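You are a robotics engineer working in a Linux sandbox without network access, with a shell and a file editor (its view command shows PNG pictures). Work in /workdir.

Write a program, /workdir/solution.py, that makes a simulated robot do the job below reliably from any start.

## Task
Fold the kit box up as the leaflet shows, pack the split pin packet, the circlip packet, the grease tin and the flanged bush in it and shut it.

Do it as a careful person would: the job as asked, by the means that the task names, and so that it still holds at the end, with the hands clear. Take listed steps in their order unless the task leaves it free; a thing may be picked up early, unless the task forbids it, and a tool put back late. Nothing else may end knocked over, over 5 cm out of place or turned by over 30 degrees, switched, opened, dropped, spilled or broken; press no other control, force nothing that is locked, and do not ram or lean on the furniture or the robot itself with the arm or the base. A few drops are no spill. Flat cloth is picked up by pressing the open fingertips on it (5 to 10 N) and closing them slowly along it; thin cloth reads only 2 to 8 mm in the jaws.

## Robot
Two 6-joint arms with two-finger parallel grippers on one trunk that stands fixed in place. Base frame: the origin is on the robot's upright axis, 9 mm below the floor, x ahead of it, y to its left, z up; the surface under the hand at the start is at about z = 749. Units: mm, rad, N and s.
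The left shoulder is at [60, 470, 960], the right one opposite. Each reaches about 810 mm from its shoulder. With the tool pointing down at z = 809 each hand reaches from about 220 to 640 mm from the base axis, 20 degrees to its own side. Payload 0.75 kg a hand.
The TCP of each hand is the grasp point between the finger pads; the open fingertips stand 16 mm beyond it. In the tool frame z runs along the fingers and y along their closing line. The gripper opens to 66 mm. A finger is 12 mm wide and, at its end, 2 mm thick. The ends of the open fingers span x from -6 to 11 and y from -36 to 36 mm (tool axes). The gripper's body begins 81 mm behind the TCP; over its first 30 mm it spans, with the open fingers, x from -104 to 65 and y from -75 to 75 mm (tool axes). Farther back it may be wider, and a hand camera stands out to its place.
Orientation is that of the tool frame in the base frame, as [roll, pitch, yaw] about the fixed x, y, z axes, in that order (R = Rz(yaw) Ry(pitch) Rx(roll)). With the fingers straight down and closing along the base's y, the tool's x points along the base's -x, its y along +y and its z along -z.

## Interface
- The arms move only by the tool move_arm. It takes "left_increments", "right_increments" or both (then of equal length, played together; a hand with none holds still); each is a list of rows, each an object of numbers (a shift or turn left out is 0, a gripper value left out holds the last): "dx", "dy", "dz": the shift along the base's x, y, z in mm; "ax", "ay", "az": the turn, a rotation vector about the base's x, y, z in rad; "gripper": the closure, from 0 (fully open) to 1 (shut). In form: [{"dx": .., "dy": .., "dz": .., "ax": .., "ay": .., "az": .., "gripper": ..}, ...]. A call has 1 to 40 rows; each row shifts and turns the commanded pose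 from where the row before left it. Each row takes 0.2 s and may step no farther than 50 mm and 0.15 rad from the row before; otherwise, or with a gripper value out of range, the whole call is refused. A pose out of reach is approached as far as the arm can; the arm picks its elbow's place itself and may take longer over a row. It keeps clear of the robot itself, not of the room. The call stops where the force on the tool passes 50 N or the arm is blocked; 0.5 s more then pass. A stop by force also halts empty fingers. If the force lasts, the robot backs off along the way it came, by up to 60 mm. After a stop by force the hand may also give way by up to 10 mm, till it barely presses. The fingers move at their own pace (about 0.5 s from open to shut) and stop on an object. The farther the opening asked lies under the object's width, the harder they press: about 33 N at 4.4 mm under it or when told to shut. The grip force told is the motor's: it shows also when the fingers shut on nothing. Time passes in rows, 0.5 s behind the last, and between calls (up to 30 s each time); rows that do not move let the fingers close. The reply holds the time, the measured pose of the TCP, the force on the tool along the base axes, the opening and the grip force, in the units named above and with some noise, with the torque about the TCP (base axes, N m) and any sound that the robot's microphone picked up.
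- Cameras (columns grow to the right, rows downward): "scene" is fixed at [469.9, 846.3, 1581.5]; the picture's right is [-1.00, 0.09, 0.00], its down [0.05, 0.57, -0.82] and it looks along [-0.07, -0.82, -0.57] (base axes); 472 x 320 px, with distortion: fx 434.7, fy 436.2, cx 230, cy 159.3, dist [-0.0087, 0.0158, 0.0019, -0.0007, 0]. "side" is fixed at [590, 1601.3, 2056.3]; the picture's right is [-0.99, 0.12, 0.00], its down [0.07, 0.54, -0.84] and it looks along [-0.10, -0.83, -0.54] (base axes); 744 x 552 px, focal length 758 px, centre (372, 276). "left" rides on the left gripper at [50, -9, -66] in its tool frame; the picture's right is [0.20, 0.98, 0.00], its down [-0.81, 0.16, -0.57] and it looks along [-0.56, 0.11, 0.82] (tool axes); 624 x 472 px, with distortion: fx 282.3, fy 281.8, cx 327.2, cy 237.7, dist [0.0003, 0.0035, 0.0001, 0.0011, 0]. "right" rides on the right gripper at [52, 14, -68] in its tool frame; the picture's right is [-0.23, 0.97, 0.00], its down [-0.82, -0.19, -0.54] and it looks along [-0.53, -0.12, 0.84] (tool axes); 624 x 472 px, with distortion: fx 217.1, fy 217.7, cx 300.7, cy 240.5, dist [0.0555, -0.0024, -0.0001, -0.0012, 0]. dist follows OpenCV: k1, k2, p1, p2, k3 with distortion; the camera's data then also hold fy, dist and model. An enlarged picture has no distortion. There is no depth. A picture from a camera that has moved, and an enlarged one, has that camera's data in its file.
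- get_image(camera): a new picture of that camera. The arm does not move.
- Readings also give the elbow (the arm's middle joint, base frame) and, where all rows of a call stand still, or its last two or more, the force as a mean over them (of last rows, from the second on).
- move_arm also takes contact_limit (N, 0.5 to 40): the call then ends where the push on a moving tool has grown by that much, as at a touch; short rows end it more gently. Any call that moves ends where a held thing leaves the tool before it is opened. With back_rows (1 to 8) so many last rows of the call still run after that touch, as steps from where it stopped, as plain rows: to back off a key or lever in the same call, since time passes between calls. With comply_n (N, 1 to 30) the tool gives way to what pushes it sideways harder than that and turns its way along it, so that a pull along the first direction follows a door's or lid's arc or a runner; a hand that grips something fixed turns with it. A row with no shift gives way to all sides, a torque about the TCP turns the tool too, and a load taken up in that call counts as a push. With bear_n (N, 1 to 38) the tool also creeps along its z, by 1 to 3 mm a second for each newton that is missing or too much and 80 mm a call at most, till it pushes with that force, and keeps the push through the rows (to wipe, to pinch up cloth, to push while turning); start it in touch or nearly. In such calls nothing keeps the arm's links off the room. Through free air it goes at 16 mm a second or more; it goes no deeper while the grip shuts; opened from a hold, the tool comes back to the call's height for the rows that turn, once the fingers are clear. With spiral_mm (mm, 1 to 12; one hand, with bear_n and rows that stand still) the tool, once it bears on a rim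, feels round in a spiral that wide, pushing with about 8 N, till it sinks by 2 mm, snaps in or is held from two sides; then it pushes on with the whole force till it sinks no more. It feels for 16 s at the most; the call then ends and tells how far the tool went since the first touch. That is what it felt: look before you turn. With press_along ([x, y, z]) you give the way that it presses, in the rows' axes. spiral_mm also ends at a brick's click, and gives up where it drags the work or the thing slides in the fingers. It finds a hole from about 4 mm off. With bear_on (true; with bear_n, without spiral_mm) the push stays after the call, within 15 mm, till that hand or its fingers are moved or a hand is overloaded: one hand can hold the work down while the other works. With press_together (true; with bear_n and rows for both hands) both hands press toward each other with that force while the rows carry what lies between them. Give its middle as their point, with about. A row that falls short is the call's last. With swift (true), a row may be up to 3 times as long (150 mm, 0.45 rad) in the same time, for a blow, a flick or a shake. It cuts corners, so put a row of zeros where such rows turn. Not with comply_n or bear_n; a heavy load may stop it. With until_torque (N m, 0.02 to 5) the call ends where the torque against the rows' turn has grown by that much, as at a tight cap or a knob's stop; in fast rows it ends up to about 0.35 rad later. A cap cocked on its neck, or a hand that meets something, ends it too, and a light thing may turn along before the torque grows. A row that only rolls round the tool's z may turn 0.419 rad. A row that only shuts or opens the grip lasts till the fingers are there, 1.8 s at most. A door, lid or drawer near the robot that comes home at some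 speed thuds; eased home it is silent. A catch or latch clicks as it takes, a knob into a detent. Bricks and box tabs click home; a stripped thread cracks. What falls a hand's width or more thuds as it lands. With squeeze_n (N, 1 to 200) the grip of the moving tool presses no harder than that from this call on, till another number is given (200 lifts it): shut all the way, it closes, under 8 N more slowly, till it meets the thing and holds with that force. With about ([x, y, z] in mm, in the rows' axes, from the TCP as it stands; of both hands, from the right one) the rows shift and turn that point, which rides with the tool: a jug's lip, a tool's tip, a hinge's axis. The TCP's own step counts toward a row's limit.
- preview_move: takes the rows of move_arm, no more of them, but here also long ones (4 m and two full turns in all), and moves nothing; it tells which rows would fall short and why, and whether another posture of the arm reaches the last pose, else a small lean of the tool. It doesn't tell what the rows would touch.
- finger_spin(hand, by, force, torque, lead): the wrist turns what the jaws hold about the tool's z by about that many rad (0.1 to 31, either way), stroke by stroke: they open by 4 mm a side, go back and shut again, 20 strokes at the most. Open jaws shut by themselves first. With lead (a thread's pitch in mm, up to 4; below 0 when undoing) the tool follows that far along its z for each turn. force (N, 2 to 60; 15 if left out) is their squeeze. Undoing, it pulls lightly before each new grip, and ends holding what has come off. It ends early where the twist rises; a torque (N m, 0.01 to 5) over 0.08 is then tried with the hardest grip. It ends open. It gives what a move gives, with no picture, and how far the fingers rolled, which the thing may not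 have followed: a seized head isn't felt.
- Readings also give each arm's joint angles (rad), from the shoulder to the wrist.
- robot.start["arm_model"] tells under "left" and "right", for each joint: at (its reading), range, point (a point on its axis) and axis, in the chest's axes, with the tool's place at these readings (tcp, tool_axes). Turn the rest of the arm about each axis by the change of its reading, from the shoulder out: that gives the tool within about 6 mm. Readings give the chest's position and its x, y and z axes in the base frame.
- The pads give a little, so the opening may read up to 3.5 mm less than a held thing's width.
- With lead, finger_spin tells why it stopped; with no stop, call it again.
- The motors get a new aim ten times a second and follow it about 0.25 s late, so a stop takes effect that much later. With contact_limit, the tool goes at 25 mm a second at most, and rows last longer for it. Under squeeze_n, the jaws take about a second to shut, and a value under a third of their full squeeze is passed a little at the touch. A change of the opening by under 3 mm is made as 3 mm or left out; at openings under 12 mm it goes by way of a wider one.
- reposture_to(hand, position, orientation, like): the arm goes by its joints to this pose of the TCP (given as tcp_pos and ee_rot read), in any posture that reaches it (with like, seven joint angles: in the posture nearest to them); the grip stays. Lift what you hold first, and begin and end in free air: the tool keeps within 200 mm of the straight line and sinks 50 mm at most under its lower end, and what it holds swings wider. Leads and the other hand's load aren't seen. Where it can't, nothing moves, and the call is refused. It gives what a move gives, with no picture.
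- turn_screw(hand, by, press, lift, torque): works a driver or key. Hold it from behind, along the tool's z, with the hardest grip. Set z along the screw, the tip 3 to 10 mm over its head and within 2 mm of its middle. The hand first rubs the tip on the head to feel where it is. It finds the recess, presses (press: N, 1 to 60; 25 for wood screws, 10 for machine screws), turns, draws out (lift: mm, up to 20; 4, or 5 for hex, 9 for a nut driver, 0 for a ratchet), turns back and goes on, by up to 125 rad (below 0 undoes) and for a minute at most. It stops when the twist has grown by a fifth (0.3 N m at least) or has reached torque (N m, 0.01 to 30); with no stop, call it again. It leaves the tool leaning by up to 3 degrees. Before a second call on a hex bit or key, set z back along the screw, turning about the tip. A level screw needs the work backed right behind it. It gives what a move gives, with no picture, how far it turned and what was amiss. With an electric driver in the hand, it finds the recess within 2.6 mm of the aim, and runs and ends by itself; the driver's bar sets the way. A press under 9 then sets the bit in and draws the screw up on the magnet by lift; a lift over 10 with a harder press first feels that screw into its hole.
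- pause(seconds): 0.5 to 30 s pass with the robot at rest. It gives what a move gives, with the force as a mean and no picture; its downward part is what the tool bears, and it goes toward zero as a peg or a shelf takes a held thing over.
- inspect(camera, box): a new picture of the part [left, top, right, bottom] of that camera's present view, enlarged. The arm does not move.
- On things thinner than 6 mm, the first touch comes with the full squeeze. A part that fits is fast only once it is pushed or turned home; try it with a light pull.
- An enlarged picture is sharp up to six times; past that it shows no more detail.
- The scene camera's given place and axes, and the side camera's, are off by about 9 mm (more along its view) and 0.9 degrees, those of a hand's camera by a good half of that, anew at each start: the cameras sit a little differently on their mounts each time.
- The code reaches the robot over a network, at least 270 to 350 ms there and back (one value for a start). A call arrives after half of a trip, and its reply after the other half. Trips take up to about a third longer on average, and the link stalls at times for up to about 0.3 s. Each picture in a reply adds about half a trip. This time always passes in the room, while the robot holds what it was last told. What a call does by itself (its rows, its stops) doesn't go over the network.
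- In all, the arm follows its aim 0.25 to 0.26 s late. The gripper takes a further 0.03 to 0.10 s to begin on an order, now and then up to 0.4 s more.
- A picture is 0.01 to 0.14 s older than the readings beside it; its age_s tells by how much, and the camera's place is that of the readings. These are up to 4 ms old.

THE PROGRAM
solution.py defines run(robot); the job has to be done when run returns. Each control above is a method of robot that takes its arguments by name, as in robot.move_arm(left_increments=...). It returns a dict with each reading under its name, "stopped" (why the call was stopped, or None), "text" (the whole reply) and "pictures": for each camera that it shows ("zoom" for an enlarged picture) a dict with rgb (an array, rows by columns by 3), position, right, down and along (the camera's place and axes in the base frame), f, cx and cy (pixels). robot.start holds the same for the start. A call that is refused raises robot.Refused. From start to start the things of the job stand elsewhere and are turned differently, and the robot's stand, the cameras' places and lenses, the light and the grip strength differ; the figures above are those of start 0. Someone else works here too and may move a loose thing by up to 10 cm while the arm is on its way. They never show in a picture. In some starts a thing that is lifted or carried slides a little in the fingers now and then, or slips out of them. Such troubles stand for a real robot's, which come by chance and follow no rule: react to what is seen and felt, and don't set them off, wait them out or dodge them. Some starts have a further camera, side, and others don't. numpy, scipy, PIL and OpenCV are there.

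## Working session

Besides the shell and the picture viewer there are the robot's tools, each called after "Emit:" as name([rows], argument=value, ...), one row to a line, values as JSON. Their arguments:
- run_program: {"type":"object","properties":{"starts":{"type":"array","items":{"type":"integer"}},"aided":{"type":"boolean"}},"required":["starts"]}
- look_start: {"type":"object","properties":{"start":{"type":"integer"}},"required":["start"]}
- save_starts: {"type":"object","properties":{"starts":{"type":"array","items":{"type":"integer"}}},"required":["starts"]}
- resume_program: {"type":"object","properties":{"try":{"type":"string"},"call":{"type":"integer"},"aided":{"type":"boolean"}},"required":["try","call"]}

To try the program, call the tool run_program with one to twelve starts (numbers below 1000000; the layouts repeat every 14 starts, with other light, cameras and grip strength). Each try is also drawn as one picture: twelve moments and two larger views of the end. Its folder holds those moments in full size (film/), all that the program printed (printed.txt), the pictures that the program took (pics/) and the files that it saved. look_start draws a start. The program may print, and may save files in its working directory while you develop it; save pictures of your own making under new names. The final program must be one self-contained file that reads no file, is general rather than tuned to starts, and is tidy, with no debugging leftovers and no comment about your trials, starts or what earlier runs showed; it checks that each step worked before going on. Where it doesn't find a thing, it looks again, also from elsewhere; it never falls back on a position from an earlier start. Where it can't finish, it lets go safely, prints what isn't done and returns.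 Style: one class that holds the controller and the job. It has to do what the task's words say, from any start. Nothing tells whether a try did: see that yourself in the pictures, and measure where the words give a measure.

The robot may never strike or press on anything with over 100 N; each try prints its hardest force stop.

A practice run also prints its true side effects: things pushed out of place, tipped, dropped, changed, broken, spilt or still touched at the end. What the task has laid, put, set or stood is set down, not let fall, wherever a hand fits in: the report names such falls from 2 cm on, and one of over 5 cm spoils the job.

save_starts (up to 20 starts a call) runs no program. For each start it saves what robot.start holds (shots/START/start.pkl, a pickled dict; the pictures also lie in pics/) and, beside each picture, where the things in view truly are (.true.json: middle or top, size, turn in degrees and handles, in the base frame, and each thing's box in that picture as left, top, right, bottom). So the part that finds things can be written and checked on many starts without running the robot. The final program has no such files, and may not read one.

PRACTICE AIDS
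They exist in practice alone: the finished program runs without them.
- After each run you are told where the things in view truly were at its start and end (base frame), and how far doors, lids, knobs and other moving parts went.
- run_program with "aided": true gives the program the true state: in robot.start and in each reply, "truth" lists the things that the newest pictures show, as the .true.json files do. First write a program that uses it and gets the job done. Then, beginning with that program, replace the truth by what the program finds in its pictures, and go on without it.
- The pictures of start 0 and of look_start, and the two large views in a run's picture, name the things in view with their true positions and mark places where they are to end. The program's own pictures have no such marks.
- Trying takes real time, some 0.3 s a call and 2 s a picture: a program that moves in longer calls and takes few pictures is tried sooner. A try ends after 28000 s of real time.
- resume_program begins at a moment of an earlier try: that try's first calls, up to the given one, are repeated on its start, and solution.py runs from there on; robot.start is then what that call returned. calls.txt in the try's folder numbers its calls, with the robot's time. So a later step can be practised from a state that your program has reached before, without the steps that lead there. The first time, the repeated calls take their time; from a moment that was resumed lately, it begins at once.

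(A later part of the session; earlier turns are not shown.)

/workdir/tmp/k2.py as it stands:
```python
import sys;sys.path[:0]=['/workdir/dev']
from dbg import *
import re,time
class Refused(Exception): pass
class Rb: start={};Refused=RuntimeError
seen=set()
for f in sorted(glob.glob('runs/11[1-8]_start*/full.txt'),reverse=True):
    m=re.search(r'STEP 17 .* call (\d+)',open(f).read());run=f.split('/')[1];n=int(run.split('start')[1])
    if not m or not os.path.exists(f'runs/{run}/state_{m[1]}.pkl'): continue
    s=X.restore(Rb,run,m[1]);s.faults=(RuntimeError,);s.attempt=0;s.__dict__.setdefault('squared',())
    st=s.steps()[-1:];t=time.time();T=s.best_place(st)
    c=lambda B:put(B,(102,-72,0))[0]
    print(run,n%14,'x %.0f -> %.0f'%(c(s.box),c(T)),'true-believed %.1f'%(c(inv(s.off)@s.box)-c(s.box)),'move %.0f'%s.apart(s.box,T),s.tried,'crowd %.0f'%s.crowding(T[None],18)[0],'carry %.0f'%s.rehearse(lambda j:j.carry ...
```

```bash
cd /workdir; sed -i 's/^class Rb:/class Refused(Exception): pass\nclass Rb:/' tmp/k2.py; timeout 500 python tmp/k2.py 2>&1 | tail -40
```

```text
118_start317 9 x 238 -> 238 true-believed -3.4 move 0 [20] crowd 0 carry 18 0.3s
118_start316 8 x 205 -> 205 true-believed -1.3 move 0 [9] crowd 0 carry 18 0.3s
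118_start315 7 x 184 -> 217 true-believed 2.6 move 65 [-99, (3, 10)] crowd 0 carry 18 1.4s
118_start307 13 x 183 -> 217 true-believed -6.7 move 141 [-99, (6, 10)] crowd 2 carry 13 1.3s
116_start305 11 x 188 -> 213 true-believed -1.8 move 30 [-99, (1, 9)] crowd 1 carry 18 1.3s
116_start303 9 x 206 -> 206 true-believed -2.8 move 0 [10] crowd 0 carry 18 0.3s
116_start302 8 x 239 -> 239 true-believed -1.4 move 0 [18] crowd 0 carry 18 0.3s
116_start301 7 x 194 -> 217 true-believed 2.6 move 54 [-99, (2, 10)] crowd 0 carry 18 1.4s
116_start300 6 x 187 -> 217 true-believed -5.4 move 41 [-99, (2, 12)] crowd 0 carry 18 1.3s
116_start299 5 x 180 -> 214 true-believed 3.0 move 37 [-99, (1, 15)] crowd 0 carry 18 1.1s
116_start298 4 x 204 -> 204 true-believed 1.1 move 0 [9] crowd 0 carry 18 0.3s
116_start297 3 x 203 -> 203 true-believed -1.2 move 0 [8] crowd 0 carry 18 0.3s
116_start296 2 x 203 -> 203 true-believed -6.5 move 0 [7] crowd 0 carry 18 0.3s
116_start295 1 x 187 -> 213 true-believed 0.1 move 29 [-99, (1, 14)] crowd 0 carry 18 1.3s
116_start294 0 x 182 -> 218 true-believed 0.9 move 51 [-99, (2, 12)] crowd 0 carry 18 1.2s
116_start293 13 x 182 -> 217 true-believed -5.6 move 132 [-99, (5, 10)] crowd 1 carry 15 1.3s
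115_start286 6 x 182 -> 217 true-believed -5.4 move 48 [-99, (2, 8)] crowd 0 carry 18 1.3s
115_start285 5 x 224 -> 224 true-believed 3.4 move 0 [19] crowd 0 carry 18 0.3s
115_start276 10 x 195 -> 215 true-believed -2.1 move 22 [-1, (1, 10)] crowd 0 carry 18 1.6s
115_start275 9 x 203 -> 203 true-believed -3.5 move 0 [8] crowd 0 carry 18 0.3s
115_start274 8 x 235 -> 235 true-believed -1.8 move 0 [17] crowd 0 carry 18 0.3s
115_start270 4 x 201 -> 214 true-believed 1.3 move 13 [5, (1, 14)] crowd 0 carry 18 1.6s
115_start268 2 x 204 -> 204 true-believed -6.4 move 0 [8] crowd 0 carry 18 0.3s
115_start266 0 x 191 -> 215 true-believed 1.0 move 39 [-99, (2, 14)] crowd 0 carry 18 1.4s
```

```bash
cd /workdir
sed -n 480,1000p dev/job.py
```

```text
        self.mind_platform([{'top': 25, 'inner': 10}])
        options = ranked(FLIPS, costs((0, 25), .08, 25), costs(range(-10, 21, 10), .15))
        right, left = self.pair(RIGHT, hold, options, OPEN, NOTHING, card, partner)
        self.clear(RIGHT)
        if self.pressing(LEFT):
            self.lift(LEFT)
        self.reach(LEFT, sweep(*left)[0], 30, 0)
        if self.fold['top'] > 15:
            self.press(RIGHT, hold(*right)[4], OPEN, 16)
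            self.move(LEFT, sweep(*left)[1], speed=40, free=False)
        else:
            push = self.catch('top', 54.1, -6, right)
            self.squeeze = min(self.squeeze, 11)
            self.move(RIGHT, *hold(*right)[1:3], speed=15, push=push, width=54)
            self.tell('prised', RIGHT)
            if not self.dry and self.now['right_grasp_force'] < 2.5 and self.fold['top'] + self.fold['inner'] < 10:
                raise RuntimeError('the edge did not come up')
            self.follow(hold(*right)[2])
            self.move(LEFT, *sweep(*left)[1:3], speed=40, free=False)
            self.tell('under', LEFT, RIGHT)
            self.move(RIGHT, push=push / 2)
            self.move(RIGHT, *hold(*right)[2:4], speed=7, width=(57, OPEN), push=push / 2 * EZ)
            self.move(RIGHT, hold(*right)[4], speed=30)
        self.move(RIGHT, push=-19 * EZ - self.box[:3, 1])
        self.ease(RIGHT, 28)
        self.tell('leaned', LEFT, RIGHT)
        self.follow(hold(*right)[4])
        tips = sweep(*left)
        self.move(LEFT, tips[2], speed=40, free=False)
        self.move(LEFT, *tips[3:], speed=20,
                  push=[6 * self.crease('front')[:3, :3] @ ray(a) for a in (105, 120, 132, 142)])
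        self.tell('top', LEFT, RIGHT)
        self.move(LEFT, *tips[-2:2:-1], raised(tips[1], 12), tips[0], speed=40, push=(0, 0, 0), free=False)
        self.move(RIGHT, push=-3 * EZ)
        self.move(RIGHT, hold(*right)[3], speed=30)
        self.lift(RIGHT)
        self.look({'top': 33, 'inner': 2})

    def push_front(self):
        """The left hand's lower finger raises the front wall and bears on it; the right hand holds the floor."""
        start = front, top, inner = [self.fold[name] for name in FRONT]
        if front < 20:
            first, last, forces = (6, 20, 5), (74, 20, 5), (0, 2, 4, 4, 4, 4)
            approach = 36 * ray(14)
        else:
            first, last, forces = (6, 2, 0), (88, 6, 1), (0, 1, 1, 2, 2, 3)
            approach = max(38 * ray(front + top + inner)[0] + 14, 20) * EX
        rising = np.linspace(np.add(first, start), np.add(last, (0, top, inner)), 5)
        stages = np.array([start, *rising, (86, 80, inner + 5)])
        stages[:, 1] = np.minimum(stages[:, 1], np.maximum(167 - inner - stages[:, 0], top))
        points = [49.2 * ray(a) + 7 * ray(b) + (14 if inner < 40 else 3) * ray(c) - 2 * ray(c + 90)
                  for a, b, c in stages.cumsum(1)]
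        width, skew, weight, lowest = OPEN, 135, 6, 42
        if front >= 20 and inner > 40:      # a curled wall is pushed by its face, till its ridge is between the fingers
            points = [42 * ray(angle) for angle in (*np.linspace(max(front - 12, 5), 87, 6), 87)]
            width, skew, weight, lowest, forces, approach = 24, 90, 0, 8, (0, 1, 2, 3, 3, 3), 25 * EX
        points.insert(0, points[0] + approach)
        widths = [OPEN] * len(stages) + [width]

        def path(along, first, more, slant, twist):
            leans = np.interp([point[0] for point in points], (-25, 70), (first + more, first))
            tips = [self.crease('front', along) @ pose(rz(rad(twist)), point)
                    @ held(-gap / 2 * ray(-lean), lean, 1, slant)
                    for point, lean, gap in zip(points, leans, widths)]
            return [raised(tips[0], 50), *tips]
        options = ranked(costs((-85, -60), .1, -85), costs(range(30, 56, 5), .2, 40), costs((0, 10, 20), .1),
                         costs(range(-30, 21, 10), .1), costs((0, -15, -30), .1))
        options = [option for option in options if sum(option[1][1:3]) <= 60 and sum(option[1][3:]) >= -45]
        spots = {(x, y): abs(x + 20) / 40 + y / 5 for x in (-50, -20, 20, 50) for y in (10, 25, 40)}
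        hook = self.hooking(self.swept(LEFT, path(-85, 45, 10, -10, -30)[-1:], OPEN))
        folds = [dict(zip(FRONT, stage)) for stage in stages[::2]]
        later = [NOTHING] * len(points) + [self.swept(RIGHT, hook[:6:2], HOOK)]
        way = self.team_up(LEFT, path, options, OPEN, spots, FRONT, folds, OPEN, later)
        self.move(RIGHT, push=self.push[RIGHT] * EZ - 2.5 * self.box[:3, 1])
        self.look()
        tips = path(*way)[1:]
        self.reach(LEFT, tips[0], OPEN)
        pushes = [force * self.crease('front')[:3, :3] @ ray(angle + skew)
                  for force, angle in zip(forces, stages[:, 0])]
        self.move(LEFT, tips[1], speed=25, free=False)
        self.play({LEFT: self.track(LEFT, tips[2:4], 25, pushes[1:3]),
                   RIGHT: self.track(RIGHT, [self.wanted(RIGHT)], 25, self.push[RIGHT] - forces[2] * self.box[:3, 1])})
        self.tell('front', LEFT, RIGHT)
        self.move(LEFT, *tips[4:], speed=30, width=widths[4:], push=pushes[3:] + [2 * self.box[:3, 1] - weight * EZ])
        self.tell('front', LEFT, RIGHT)
        self.move(LEFT, pose(place=-self.box[:3, 1]) @ self.tip(LEFT), speed=10, push=self.box[:3, 1] - 9 * EZ)
        self.tell('front', LEFT, RIGHT)
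        if not lowest < (self.tip(LEFT) - self.box)[2, 3] - width / 2 * abs(self.tip(LEFT)[2, 1]) < 72:
            raise RuntimeError('the finger is not on the front wall')
        self.lift(RIGHT)
        self.look({'front': 89, 'top': (stages[-1, 1] + top + 25) / 2, 'inner': inner + 3})
        self.tell('front', LEFT)
        if self.fold['front'] < 68:
            raise RuntimeError('the front wall is not up')

    def leaning(self, spots, overhang, skew, least=40):
        """The ways in which the back of the left hand's shut fingers can lie on a wall's top edge."""
        def path(spot, lean, swivel, roll):
            place = put(self.box, spot)
            axes = self.pointing(LEFT, place, lean, swivel, roll + swivel)
            ahead = unit(axes[:, 2] * [1, 1, 0])
            tip = pose(axes, place + overhang * ahead + (2 - overhang * np.tan(rad(67.4 - lean))) * EZ)
            return [tip, raised(tip, 40)]
        options = []
        for cost, option in ranked(spots, costs(range(least, 66, 5), .2, 43), costs(range(-60, 61, 10), .05),
                                   costs((90, -90))):
            inward = -np.sign(option[0][0]) * EX if abs(option[0][0]) > 95 else EY
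            square = unit(path(*option)[0][:2, 2]) @ (self.box[:3, :3] @ inward)[:2]
            if square > np.cos(rad(skew)):
                options.append((cost + 5 * (1 - square), option))
        return path, sorted(options)

    def lean_on(self, *where):
        path, options = self.leaning(*where)
        return path(*self.choose(LEFT, path, options, 0))[0]

    def hooking(self, rigid=None):
        """The right hand's way over the front wall: the inner finger rolls it over, the outer one keeps it upright."""
        stages = ((-26, 82, 8, 56), (-36, 65, 8, 56), (-39, 49, 8, 56), (-41, 45, 6, 40), (-36, 28, -4, 38),
                  (-33, 9.5, -11, 36), (-5, 13, -11, 0), (-7, 12, -1, 0), (-10, 7.5, -11, 0), (-9, 15, 5, 0))

        def path(flip, along, slant, twist):
            return [self.crease('front', along) @ pose(rz(rad(twist)))
                    @ held((x, 0, z) + width / 2 * ray(-lean), lean, flip, slant)
                    for x, z, lean, width in stages]
        options = ranked(FLIPS, costs((40, 55, 70), .1, 55), costs((-10, 0, 10, 20), .2), costs((0, 8, -8), .4))
        options = [option for option in options if option[1][1] + option[1][2] <= 80]
        return path(*self.choose(RIGHT, path, options, HOOK, rigid))

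    def hook(self, tips):
        """The right hand rolls the inner wall down; if the ears are in its way, the left lets the front wall back."""
        self.squeeze = 200
        self.reach(RIGHT, self.box @ tips[0], 56, 20)
        for _ in range(4):
            self.move(RIGHT, *self.box @ tips[1:3], speed=20, push=np.outer((4, 6), -EZ))
            self.tell('hook', RIGHT, LEFT)
            if (self.tip(RIGHT) - self.wanted(RIGHT))[2, 3] < 5:
                break
            self.move(RIGHT, self.box @ tips[0], speed=30, push=(0, 0, 0), free=False)
            self.move(LEFT, pose(place=2 * EZ - 5 * self.box[:3, 1]) @ self.wanted(LEFT), speed=10)
            self.tell('eased', LEFT)
        for force in (2, 4, 6):
            self.move(RIGHT, self.wanted(RIGHT), self.box @ tips[3], speed=10, push=force * self.box[:3, 1] - 8 * EZ,
                      width=(self.width[RIGHT], 40))
            self.tell('hook', RIGHT)
            self.look({'front': 89, 'top': 82, 'inner': 20, **FRONT_EARS})
            short = (tips[3] - inv(self.box) @ self.tip(RIGHT))[1, 3]
            print('  short', round(short, 1))  # dev
            if short < 6 + force:
                break
        if short > 20:
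            raise RuntimeError('the front wall does not come upright')
        self.move(RIGHT, self.wanted(RIGHT), *self.box @ tips[4:6], speed=15,
                  push=np.outer((8, 8, 3), -EZ) + self.box[:3, 1], width=(40, 36, 36))
        self.tell('hook', RIGHT)
        self.move(LEFT, raised(self.tip(LEFT), 8), speed=8, push=(0, 0, 0), width=min(self.width[LEFT] + 22, OPEN),
                  free=False)
        self.withdraw(LEFT, backed(raised(self.wanted(LEFT), 10), 50))

    def pinch(self, tips, anew):
        """Shuts the right hand on the doubled wall; tabs that stick on the floor are eased by a low grip and a lift."""
        shut, upright, low, high = self.box @ tips
        self.squeeze = 200
        for count in range(7):
            if count or anew:
                self.move(RIGHT, low, speed=20, push=-2 * EZ, width=self.now['right_gripper_width'] + 7)
                self.tell('low', RIGHT)
                self.move(RIGHT, width=0)
                self.tell('low', RIGHT)
                self.move(RIGHT, high, speed=12, push=(0, 0, 0), free=False)
                self.tell('high', RIGHT)
            else:
                self.move(RIGHT, shut, speed=20, width=0, push=-EZ)
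                self.tell('hook', RIGHT)
            self.move(RIGHT, upright, speed=20, push=-EZ)
            self.tell('hook', RIGHT)
            if self.dry or self.now['right_gripper_width'] < 10:
                break
        self.check_grip(RIGHT, 7, 18)
        pivot, angle = tips[1][:3, 3], np.arctan(tips[1][0, 1] / tips[1][1, 1])
        self.look(PINCHED, self.box @ pose(rz(-angle), pivot) @ pose(place=-pivot))

    def press_ridge(self, planned):
        """The left hand presses the pinched wall's tabs home; for want of room the right draws the box back first."""
        for share in (.5, 1, None):
            try:
                tip = self.lean_on({(x, -63.5, 54): abs(x + 55) / 10 for x in (-70, -55)}, 15, 50)
                break
            except RuntimeError:
                if share is None:
                    raise
                target = blend(self.box, planned, share)
                self.move(RIGHT, target @ inv(self.box) @ self.wanted(RIGHT), speed=30)
                self.look(PINCHED, target)
        self.squeeze = 6
        self.move(RIGHT)
        self.press(LEFT, tip, 0, 12)
        for force in (20, 26, 32):
            self.tell('ridge', LEFT, RIGHT)
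            if not self.clicked:
                self.move(RIGHT, push=(14 - force) * EZ)
                self.move(LEFT, tip, push=-force * EZ)
        self.move(RIGHT, width=14, push=(0, 0, 0), free=False)
        self.move(LEFT, push=-22 * EZ)
        self.tell('ridge', LEFT, RIGHT)

    def fold_front(self):
        """Raises the front wall, rolls its inner wall over the ears and locks it."""
        planned, standing, self.clicked = self.box, self.fold['front'] > 80, self.dry
        if not standing:
            self.push_front()
        tips = inv(self.box) @ self.hooking()
        if standing:
            self.reach(RIGHT, self.box @ tips[5], 36)
        else:
            self.hook(tips)
        self.lock(tips[6:], planned, standing)

    def lock(self, tips, planned, anew):
        """Pinches and presses the doubled wall till its tabs click into the floor."""
        for count in range(3):
            self.pinch(tips, anew or count)
            self.press_ridge(planned)
            if self.clicked:
                break
            self.lift(LEFT)
        else:
            raise RuntimeError('the tabs did not click')
        self.move(RIGHT, width=30, free=False)
        self.withdraw(RIGHT, backed(self.wanted(RIGHT), 60))
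        self.lift(LEFT)
        self.fold.update(back=0, lid=0)
        self.look(LOCKED)
        self.check_lock()

    def check_lock(self):
        if self.clicked and self.fold['front'] > 78:
            self.fold.update(LOCKED)
            self.fast = {*self.fast, *LOCKED}

    def handles(self):
        """The panels by which the box can be slid: the walls that stand, or else a wing."""
        standing = [name for name in (('side', 1), ('side', -1), 'front', ('wing', 1)) if self.fold[name] > 60]
        return [name for name in standing if name != ('wing', 1)] or standing

    def carry(self, target):
        """Slides the box to a new place by one of its walls."""
        def path(name, along, flip, slant):
            point = 28 * ray(self.fold[name]) - 3.5 * (name == 'front') * EX
            grip = inv(self.box) @ self.crease(name, along) @ held(point, 90 - self.fold[name], flip, slant)
            tips = [blend(self.box, target, share) @ grip for share in np.linspace(0, 1, 5)]
            return [raised(tips[0], 50), *tips, raised(tips[-1], 50)]
        walls = costs(self.handles())
        options = ranked(walls, costs((0, 30) if ('wing', 1) in walls else (-40, 0, 40), .02), FLIPS,
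                         costs(range(-30, 31, 15), .1))
        tips = path(*self.choose(RIGHT, path, options, 30, card=self.card_cloud([*walls, *FRONT, *FRONT_EARS])))
        self.squeeze = 20
        self.reach(RIGHT, tips[1], 36)
        self.move(RIGHT, width=0, free=False)
        self.check_grip(RIGHT, .9, 16)
        self.move(RIGHT, *tips[2:-1], speed=50, free=False)
        self.tell('carried', RIGHT)
        self.move(RIGHT, width=36, free=False)
        self.move(RIGHT, tips[-1])
        self.look(place=target)

    # ------------------------------------------------------------------ the lid

    def hold_wall(self):
        if not self.pressing(LEFT):
            self.clear(RIGHT)
            self.press(LEFT, self.lean_on({(-100, y, 50.7): abs(y - 20) / 8 for y in (-20, 0, 20)}, 27, 68), 0, 18)

    def fold_wing(self, name):
        """Creases one of the lid's wings so far that it will pass inside the walls."""
        alongs = costs((0, 14, 28), .1, 14)
        self.mind_platform([{name: 25}])
        self.clear(LEFT)
        if self.fold[name] < 17:
            self.prise(name, 40.8, alongs)
        if 17 <= self.fold[name] < 65:
            self.let_back(name, *self.bend(name, 40.8, 138, alongs))
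        if self.fold[name] >= 65:
            self.overfold(name, alongs, -46, ((20, OPEN), (29, 54), (33, 41), (32, 31), (22, 23), (5, 20)), .5)
            self.look({name: 99})

    def raise_back(self):
        """Creases the lid's flap, and by the flap draws the lid and the back wall up."""
        alongs = costs((-50, -25, 0, 25, 50), .03)
        self.hold_wall()
        if self.fold['flap'] < 17:
            (self.undercut if self.attempt % 2 else self.prise)('flap', 40.1, alongs)
        if self.fold['flap'] < 17:
            return
        stages = ((0, 0, 60), (12, 8, 48), (30, 12, 44), (50, 12, 42), (68, 12, 42), (85, 14, 42))
        folds = [dict(zip(('back', 'lid', 'flap'), stage)) for stage in stages]
        (flip, along, slant), radius = self.bend('flap', 40.1, 98, alongs, folds)
        tips = [self.crease('flap', along, {'back': back, 'lid': lid})
                @ held(radius * ray(flap) + 3 * EX, 90 - flap, flip, slant)
                for back, lid, flap in stages]
        pulls = [force * self.crease('back')[:3, :3] @ ray(stage[0] + 30)
                 for force, stage in zip((3, 4, 3, 1, 0, 0), stages)]
        for tip, pull in zip(tips, pulls):
            self.move(RIGHT, tip, speed=45, push=pull, free=False)
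            self.tell('back', RIGHT)
        self.wait(3)
        self.move(RIGHT, *tips[-2:2:-1], speed=50, free=False)
        self.move(RIGHT, width=30, free=False)
        self.withdraw(RIGHT, backed(self.wanted(RIGHT), 45))
        self.lift(LEFT)
        self.fast = {*self.fast, *itertools.product(('wing', 'back ear'), (1, -1))}
        self.look({'back': 38, 'lid': 6, 'flap': 45})

    def lower_lid(self):
        """The right hand brings the lid forward by its top, or from its hinge up if it is creased already."""
        start = np.array([self.fold['back'], self.fold['lid']])
        creased = start[1] > 28 and start.sum() > 80 and self.attempt % 3 < 2
        if start[1] > 20:
            stages = [*np.linspace(start, (90, 54), 5), (89, 54)]
        else:
            stages = [*np.linspace(start, (82, 18), 5), (89, 27), (89, 40), (89, 54)]
        sweep = [self.card_cloud(fold={'back': back, 'lid': lid}) for back, lid in stages]
        sweep = [cloud[cloud[:, 2] > self.box[2, 3] + 75] for cloud in sweep]

        def by_top(along, rake, lean, roll):
            tips, hinge = [], self.crease('back', along)
            for back, total in np.cumsum(stages, 1):
                tilt, normal = np.interp(total, (45, 100), (rake, 0)), ray(total - 90)
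                point = 133.5 * ray(total) + 15 * ray(-tilt) - 25 * ray(90 - tilt)
                point += max(1.5 + 5 * normal[0] - point @ normal, 0) * normal
                tips.append(pose(turn(rad(tilt) * hinge[:3, 1]) @ self.pointing(RIGHT, hinge[:3, 3], lean, 0, roll),
                                 put(hinge, 49.2 * ray(back) + point)))
            return [pose(place=25 * hinge[:3, 0]) @ tips[0], *tips]

        def by_wall(lean, swivel, roll):
            hinge = self.crease('back', 70)
            axes = self.pointing(RIGHT, hinge[:3, 3], lean, swivel, roll + swivel)
            tips = [pose(axes, put(hinge, 49.2 * ray(back) + radius * ray(total) + 4 * ray(total - 90)))
                    for (back, total), radius in zip(np.cumsum(stages, 1), [20] * 5 + [100])]
            return [pose(place=25 * hinge[:3, 0]) @ tips[0], *tips]
        if creased:
            path, options = by_wall, ranked(costs((30, 40, 50), .1), costs(range(0, 121, 15)),
                                            costs(range(-180, 180, 45), .01))
        else:
            path, options = by_top, ranked(costs((60, 75), .1, 75), costs((30, 20), .4, 30),
                                           costs((0, 10, 20), .2, 10), costs(range(-135, 136, 45), .01))
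        lids = (sweep[0], *sweep[:-1], NOTHING) if creased else [NOTHING]
        rest, rests = self.leaning({(x, -63, 53): abs(x + 55) / 10 for x in (-65, -55)}, 10, 35, 50)
        left, right = self.pair(
            LEFT, rest, rests, 0, [np.concatenate(sweep[-4:]), NOTHING], (),
            lambda clouds: self.choose(RIGHT, path, options, 0, [np.r_[clouds[0], lid] for lid in lids]))
        guide, tips = rest(*left)[0], path(*right)
        self.reach(RIGHT, tips[0], 0)
        self.press(LEFT, guide, 0, 20 if creased else 14)
        self.move(RIGHT, *tips[1:], speed=40, push=np.outer([3] * 5 + [1] if creased else 1, -self.box[:3, 1]))
        self.tell('lid', RIGHT, LEFT)
        self.move(LEFT, push=(0, 0, 0), free=False)
        self.withdraw(LEFT, raised(self.wanted(LEFT), 10), backed(raised(self.wanted(LEFT), 10), 60), speed=40)
        self.look({'back': 89, 'lid': min(stages[-1][1], 51), 'flap': self.fold['flap'], **BACK_EARS})
        if self.fold['back'] + self.fold['lid'] < 118:
            raise RuntimeError('the lid did not come along')

    def back_up(self, along):
        """Stands the right hand's fingers on the bench, close behind the back wall."""
        def path(flip):
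            tip = self.crease('back', along) @ pose(rz(np.pi / 2), (9.5, 0, -1)) @ held((0, 0, 0), 0, flip, -8)
            return [tip, raised(tip, 6), pose(place=16 * self.box[:3, 1] + 6 * EZ) @ tip]
        tips = path(*self.choose(RIGHT, path, ranked(FLIPS)))
        self.reach(RIGHT, tips[2], OPEN)
        self.move(RIGHT, tips[1], speed=20, free=False)
        self.move(RIGHT, tips[0], speed=15, push=-20 * EZ)
        self.tell('stop', RIGHT, LEFT)
        self.follow(tips[0])
        return tips[2]

    def tuck(self):
        """The left hand straddles the lid's front crease: one finger bends the flap in, one bears the lid down."""
        lid, flap = self.fold['back'] + self.fold['lid'] - 90, self.fold['flap']
        stages = ((lid, flap - 25, 22), (max(lid + 2, 53), flap + 10, 22),
                  (59, 80, 16), (63, 94, 7), (68, 102, 3), (78, 100, 2))

        def widths(lean):
            return [min(24 * np.sin(rad(max(flap, 80))) / np.cos(rad(lid - lean)) + slack, 50)
                    for lid, flap, slack in stages]

        def path(along, lean, slant):
            points = [49.2 * EZ + 133.5 * ray(90 + lid) + 22 * ray(90 + lid + flap) for lid, flap, _ in stages]
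            offset = 5 * abs(np.sin(rad(slant))) * ray(90 + lean)
            return [self.crease('back', along) @ held(point + width / 2 * ray(lean) + offset, -lean, -1, slant)
                    for point, width in zip(points, widths(lean))]

        def go(stage, inward, down):
            self.move(LEFT, self.wanted(LEFT), path(*way)[stage], speed=20,
                      width=(self.width[LEFT], widths(way[1])[stage]), push=inward * self.box[:3, 1] - down * EZ)
            self.tell('tuck', LEFT)
            return (self.tip(LEFT) - self.wanted(LEFT))[2, 3]
        options = ranked(costs((-60, -40), .05), costs(range(30, 56, 5), .2, 35), costs(range(-30, 31, 10), .15))
        way = self.choose(LEFT, path, options, 40)
        self.squeeze = 200
        self.reach(LEFT, path(*way)[0], widths(way[1])[0], 15)
        go(1, 0, 1.5)
        self.move(RIGHT, pose(place=15 * self.box[:3, 1] + 25 * EZ) @ self.wanted(RIGHT), speed=30, push=(0, 0, 0),
                  free=False)
        behind = self.back_up(way[0])
        for stage, inward, down in ((2, 3, 3), (3, 7, 3.5), (4, 8, 4)):
            go(stage, inward, down)
        for _ in range(4):
            if go(5, 6, 4) < 7:
                break
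            go(4, 8, 4)
            self.box = self.box @ pose(place=1.5 * EY)
            go(4, 8, 4)
        else:
            raise RuntimeError('the flap does not go in')
        self.move(LEFT, pose(place=-2 * self.box[:3, 1]) @ self.wanted(LEFT), speed=10, push=-3 * EZ)
        self.tell('eased', LEFT)
        self.move(RIGHT, behind, speed=20, push=(0, 0, 0), free=False)
        self.tell('left', LEFT)
        self.fold.update(back=88, lid=79, flap=95)

    def press_lid(self):
        """The right hand takes the lid over from the left and presses it level."""
        def path(spot, lean, roll):
            places = [put(self.box, (spot, -35, z)) for z in (85, 75, 53.5)]
            return [pose(self.pointing(RIGHT, place, lean, 0, roll), place) for place in places]
        options = ranked(costs((40, 70), .03), costs((0, 10, 20, 30), .2), costs(range(-135, 136, 45), .01))
        tips = path(*self.choose(RIGHT, path, options, 0))
        self.reach(RIGHT, tips[0], 0)
        self.move(RIGHT, tips[1], speed=15, push=-2 * EZ)
        self.tell('over', RIGHT, LEFT)
        if self.push[LEFT].any():
            self.move(LEFT, raised(self.wanted(LEFT), 3), speed=10, width=self.width[LEFT] + 10, push=(0, 0, 0),
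                      free=False)
            self.withdraw(LEFT, backed(self.wanted(LEFT), 70), speed=40)
        self.tell('gone', RIGHT)
        self.move(RIGHT, tips[2], speed=20, push=-3 * EZ)
        self.tell('shut', RIGHT)
        self.move(RIGHT, push=-np.clip(3 + 2 * (self.tip(RIGHT) - tips[2])[2, 3], 3, 12) * EZ)
        self.wait(8)
        self.tell('shut', RIGHT)
        self.lift(RIGHT, 120)
        self.fold.update(back=89, lid=91, flap=86)

    def shut(self):
        self.clear(LEFT)
        if self.fold['back'] + self.fold['lid'] < 163:
            self.mind_platform([{}], 12)
            self.lower_lid()
            self.tuck()
        self.press_lid()
        if not self.dry:
            self.review()

    # ------------------------------------------------------------------ where the box is to lie

    def rehearse(self, action, box):
        """The least room that the hands would have in an action with the box at this place."""
        double = copy.copy(self)
        double.dry, double.spare, double.box, double.fold = True, AMPLE, box, dict(self.fold)
        double.goal, double.width = {hand: self.rest[hand] for hand in HANDS}, dict(self.width)
        double.push = dict.fromkeys(HANDS, np.zeros(3))
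        try:
            action(double)
        except RuntimeError:
            return -np.inf
        return double.spare

    def margins(self, boxes, points):
        """For points of the box at several places: their distances from all that bounds the work."""
        spots = np.einsum('nij,kj->nki', boxes[:, :3, :3], points) + boxes[:, None, :3, 3]
        margins = {hand: -norm((spots - self.shoulder[hand])[..., :2], axis=2) for hand in HANDS}
        for name, frame, half in (('tray', self.tray, TRAY[:2] + 4),
                                  ('leaflet', self.leaflet @ pose(place=150 * EY), (210, 150))):
            outside = np.abs(put(inv(frame), spots)[..., :2]) - half
            margins[name] = norm(np.maximum(outside, 0), axis=2) + np.minimum(outside.max(2), 0)
        return dict(margins, platform=spots[..., 0], edge=put(inv(self.edge), spots)[..., 1])

    def shortfall(self, boxes, wishes):
        """How far each place misses the wishes, each a kind of margin, a point of the box and its least value."""
        misses = [limit - self.margins(boxes, np.array([(x, y, 0)]))[kind][:, 0] for kind, x, y, limit in wishes]
        return norm(np.maximum([np.zeros(len(boxes)), *misses], 0), axis=0)

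    def crowding(self, boxes, gap):
        """How far, at each place, the card would come too near the things round it."""
        frames = self.frames(self.fold)
        points = np.concatenate([
            put(frames[name], np.linspace((*a, 0), (*b, 0), int(norm(np.subtract(a, b)) / 23) + 1, False))
            for name, (*_, ring) in PANELS.items() for a, b in zip(ring, ring[1:] + ring[:1])])
        margins = self.margins(boxes, points)
        worst = np.max([(gap - margins['tray']) * (points[:, 2] < 22), gap - margins['leaflet'], -40 - margins['edge'],
                        (170 - margins['platform']) * (points[:, 2] > 15)], axis=(0, 2))
        return np.maximum(worst, 0)

    def best_place(self, steps):
        """Where the box should lie for the first of these steps, and if it can be, for the next ones too."""
        action, wishes = steps[0].action, steps[0].wishes
        stuck = self.attempt in (2, 4) and not (self.parts or self.packed)
        loss = self.shortfall(self.box[None], wishes)[0] / 8
        best = self.rehearse(action, self.box) + 2 - 20 * stuck - loss, self.box
        self.tried = [round(max(best[0], -99))]  # dev
        if best[0] > 6:
            return self.box
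        boxes = np.array([pose(rz(rad(yaw)), (x, y, self.box[2, 3])) for x in range(230, 460, 12)
                          for y in range(-380, 0, 12) for yaw in range(-170, -84, 5)])
        travel = self.apart(boxes, self.box)
        cost = self.shortfall(boxes, wishes) + travel / 25 + 60 * stuck * (travel < 50)
        cost += sum(.25 * .75 ** k * np.minimum(self.shortfall(boxes, step.wishes), 40)
                    for k, step in enumerate(steps[1:5]))
        boxes, cost = boxes[cost < cost.min() + 110], cost[cost < cost.min() + 110]
        cost += self.crowding(boxes, 18) ** 2 / 8
        boxes, cost = boxes[cost.argsort()[:400]], np.sort(cost)[:400]
        cost += 3 * np.max([self.crowding(np.array([blend(self.box, box, share) for box in boxes]), 0)
                            for share in (.3, .6)], 0)
        cost += np.random.default_rng(0).uniform(0, 4 * self.attempt, len(cost))
        least = cost.min()
        for count in range(20):
            box, loss = boxes[cost.argmin()], (cost.min() - least) / 8
            if best[0] > 6 - loss - count / 2 or np.isinf(loss):
                break
            room = self.rehearse(action, box)
            self.tried.append((round(cost.min()), round(max(room, -99))))  # dev
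```

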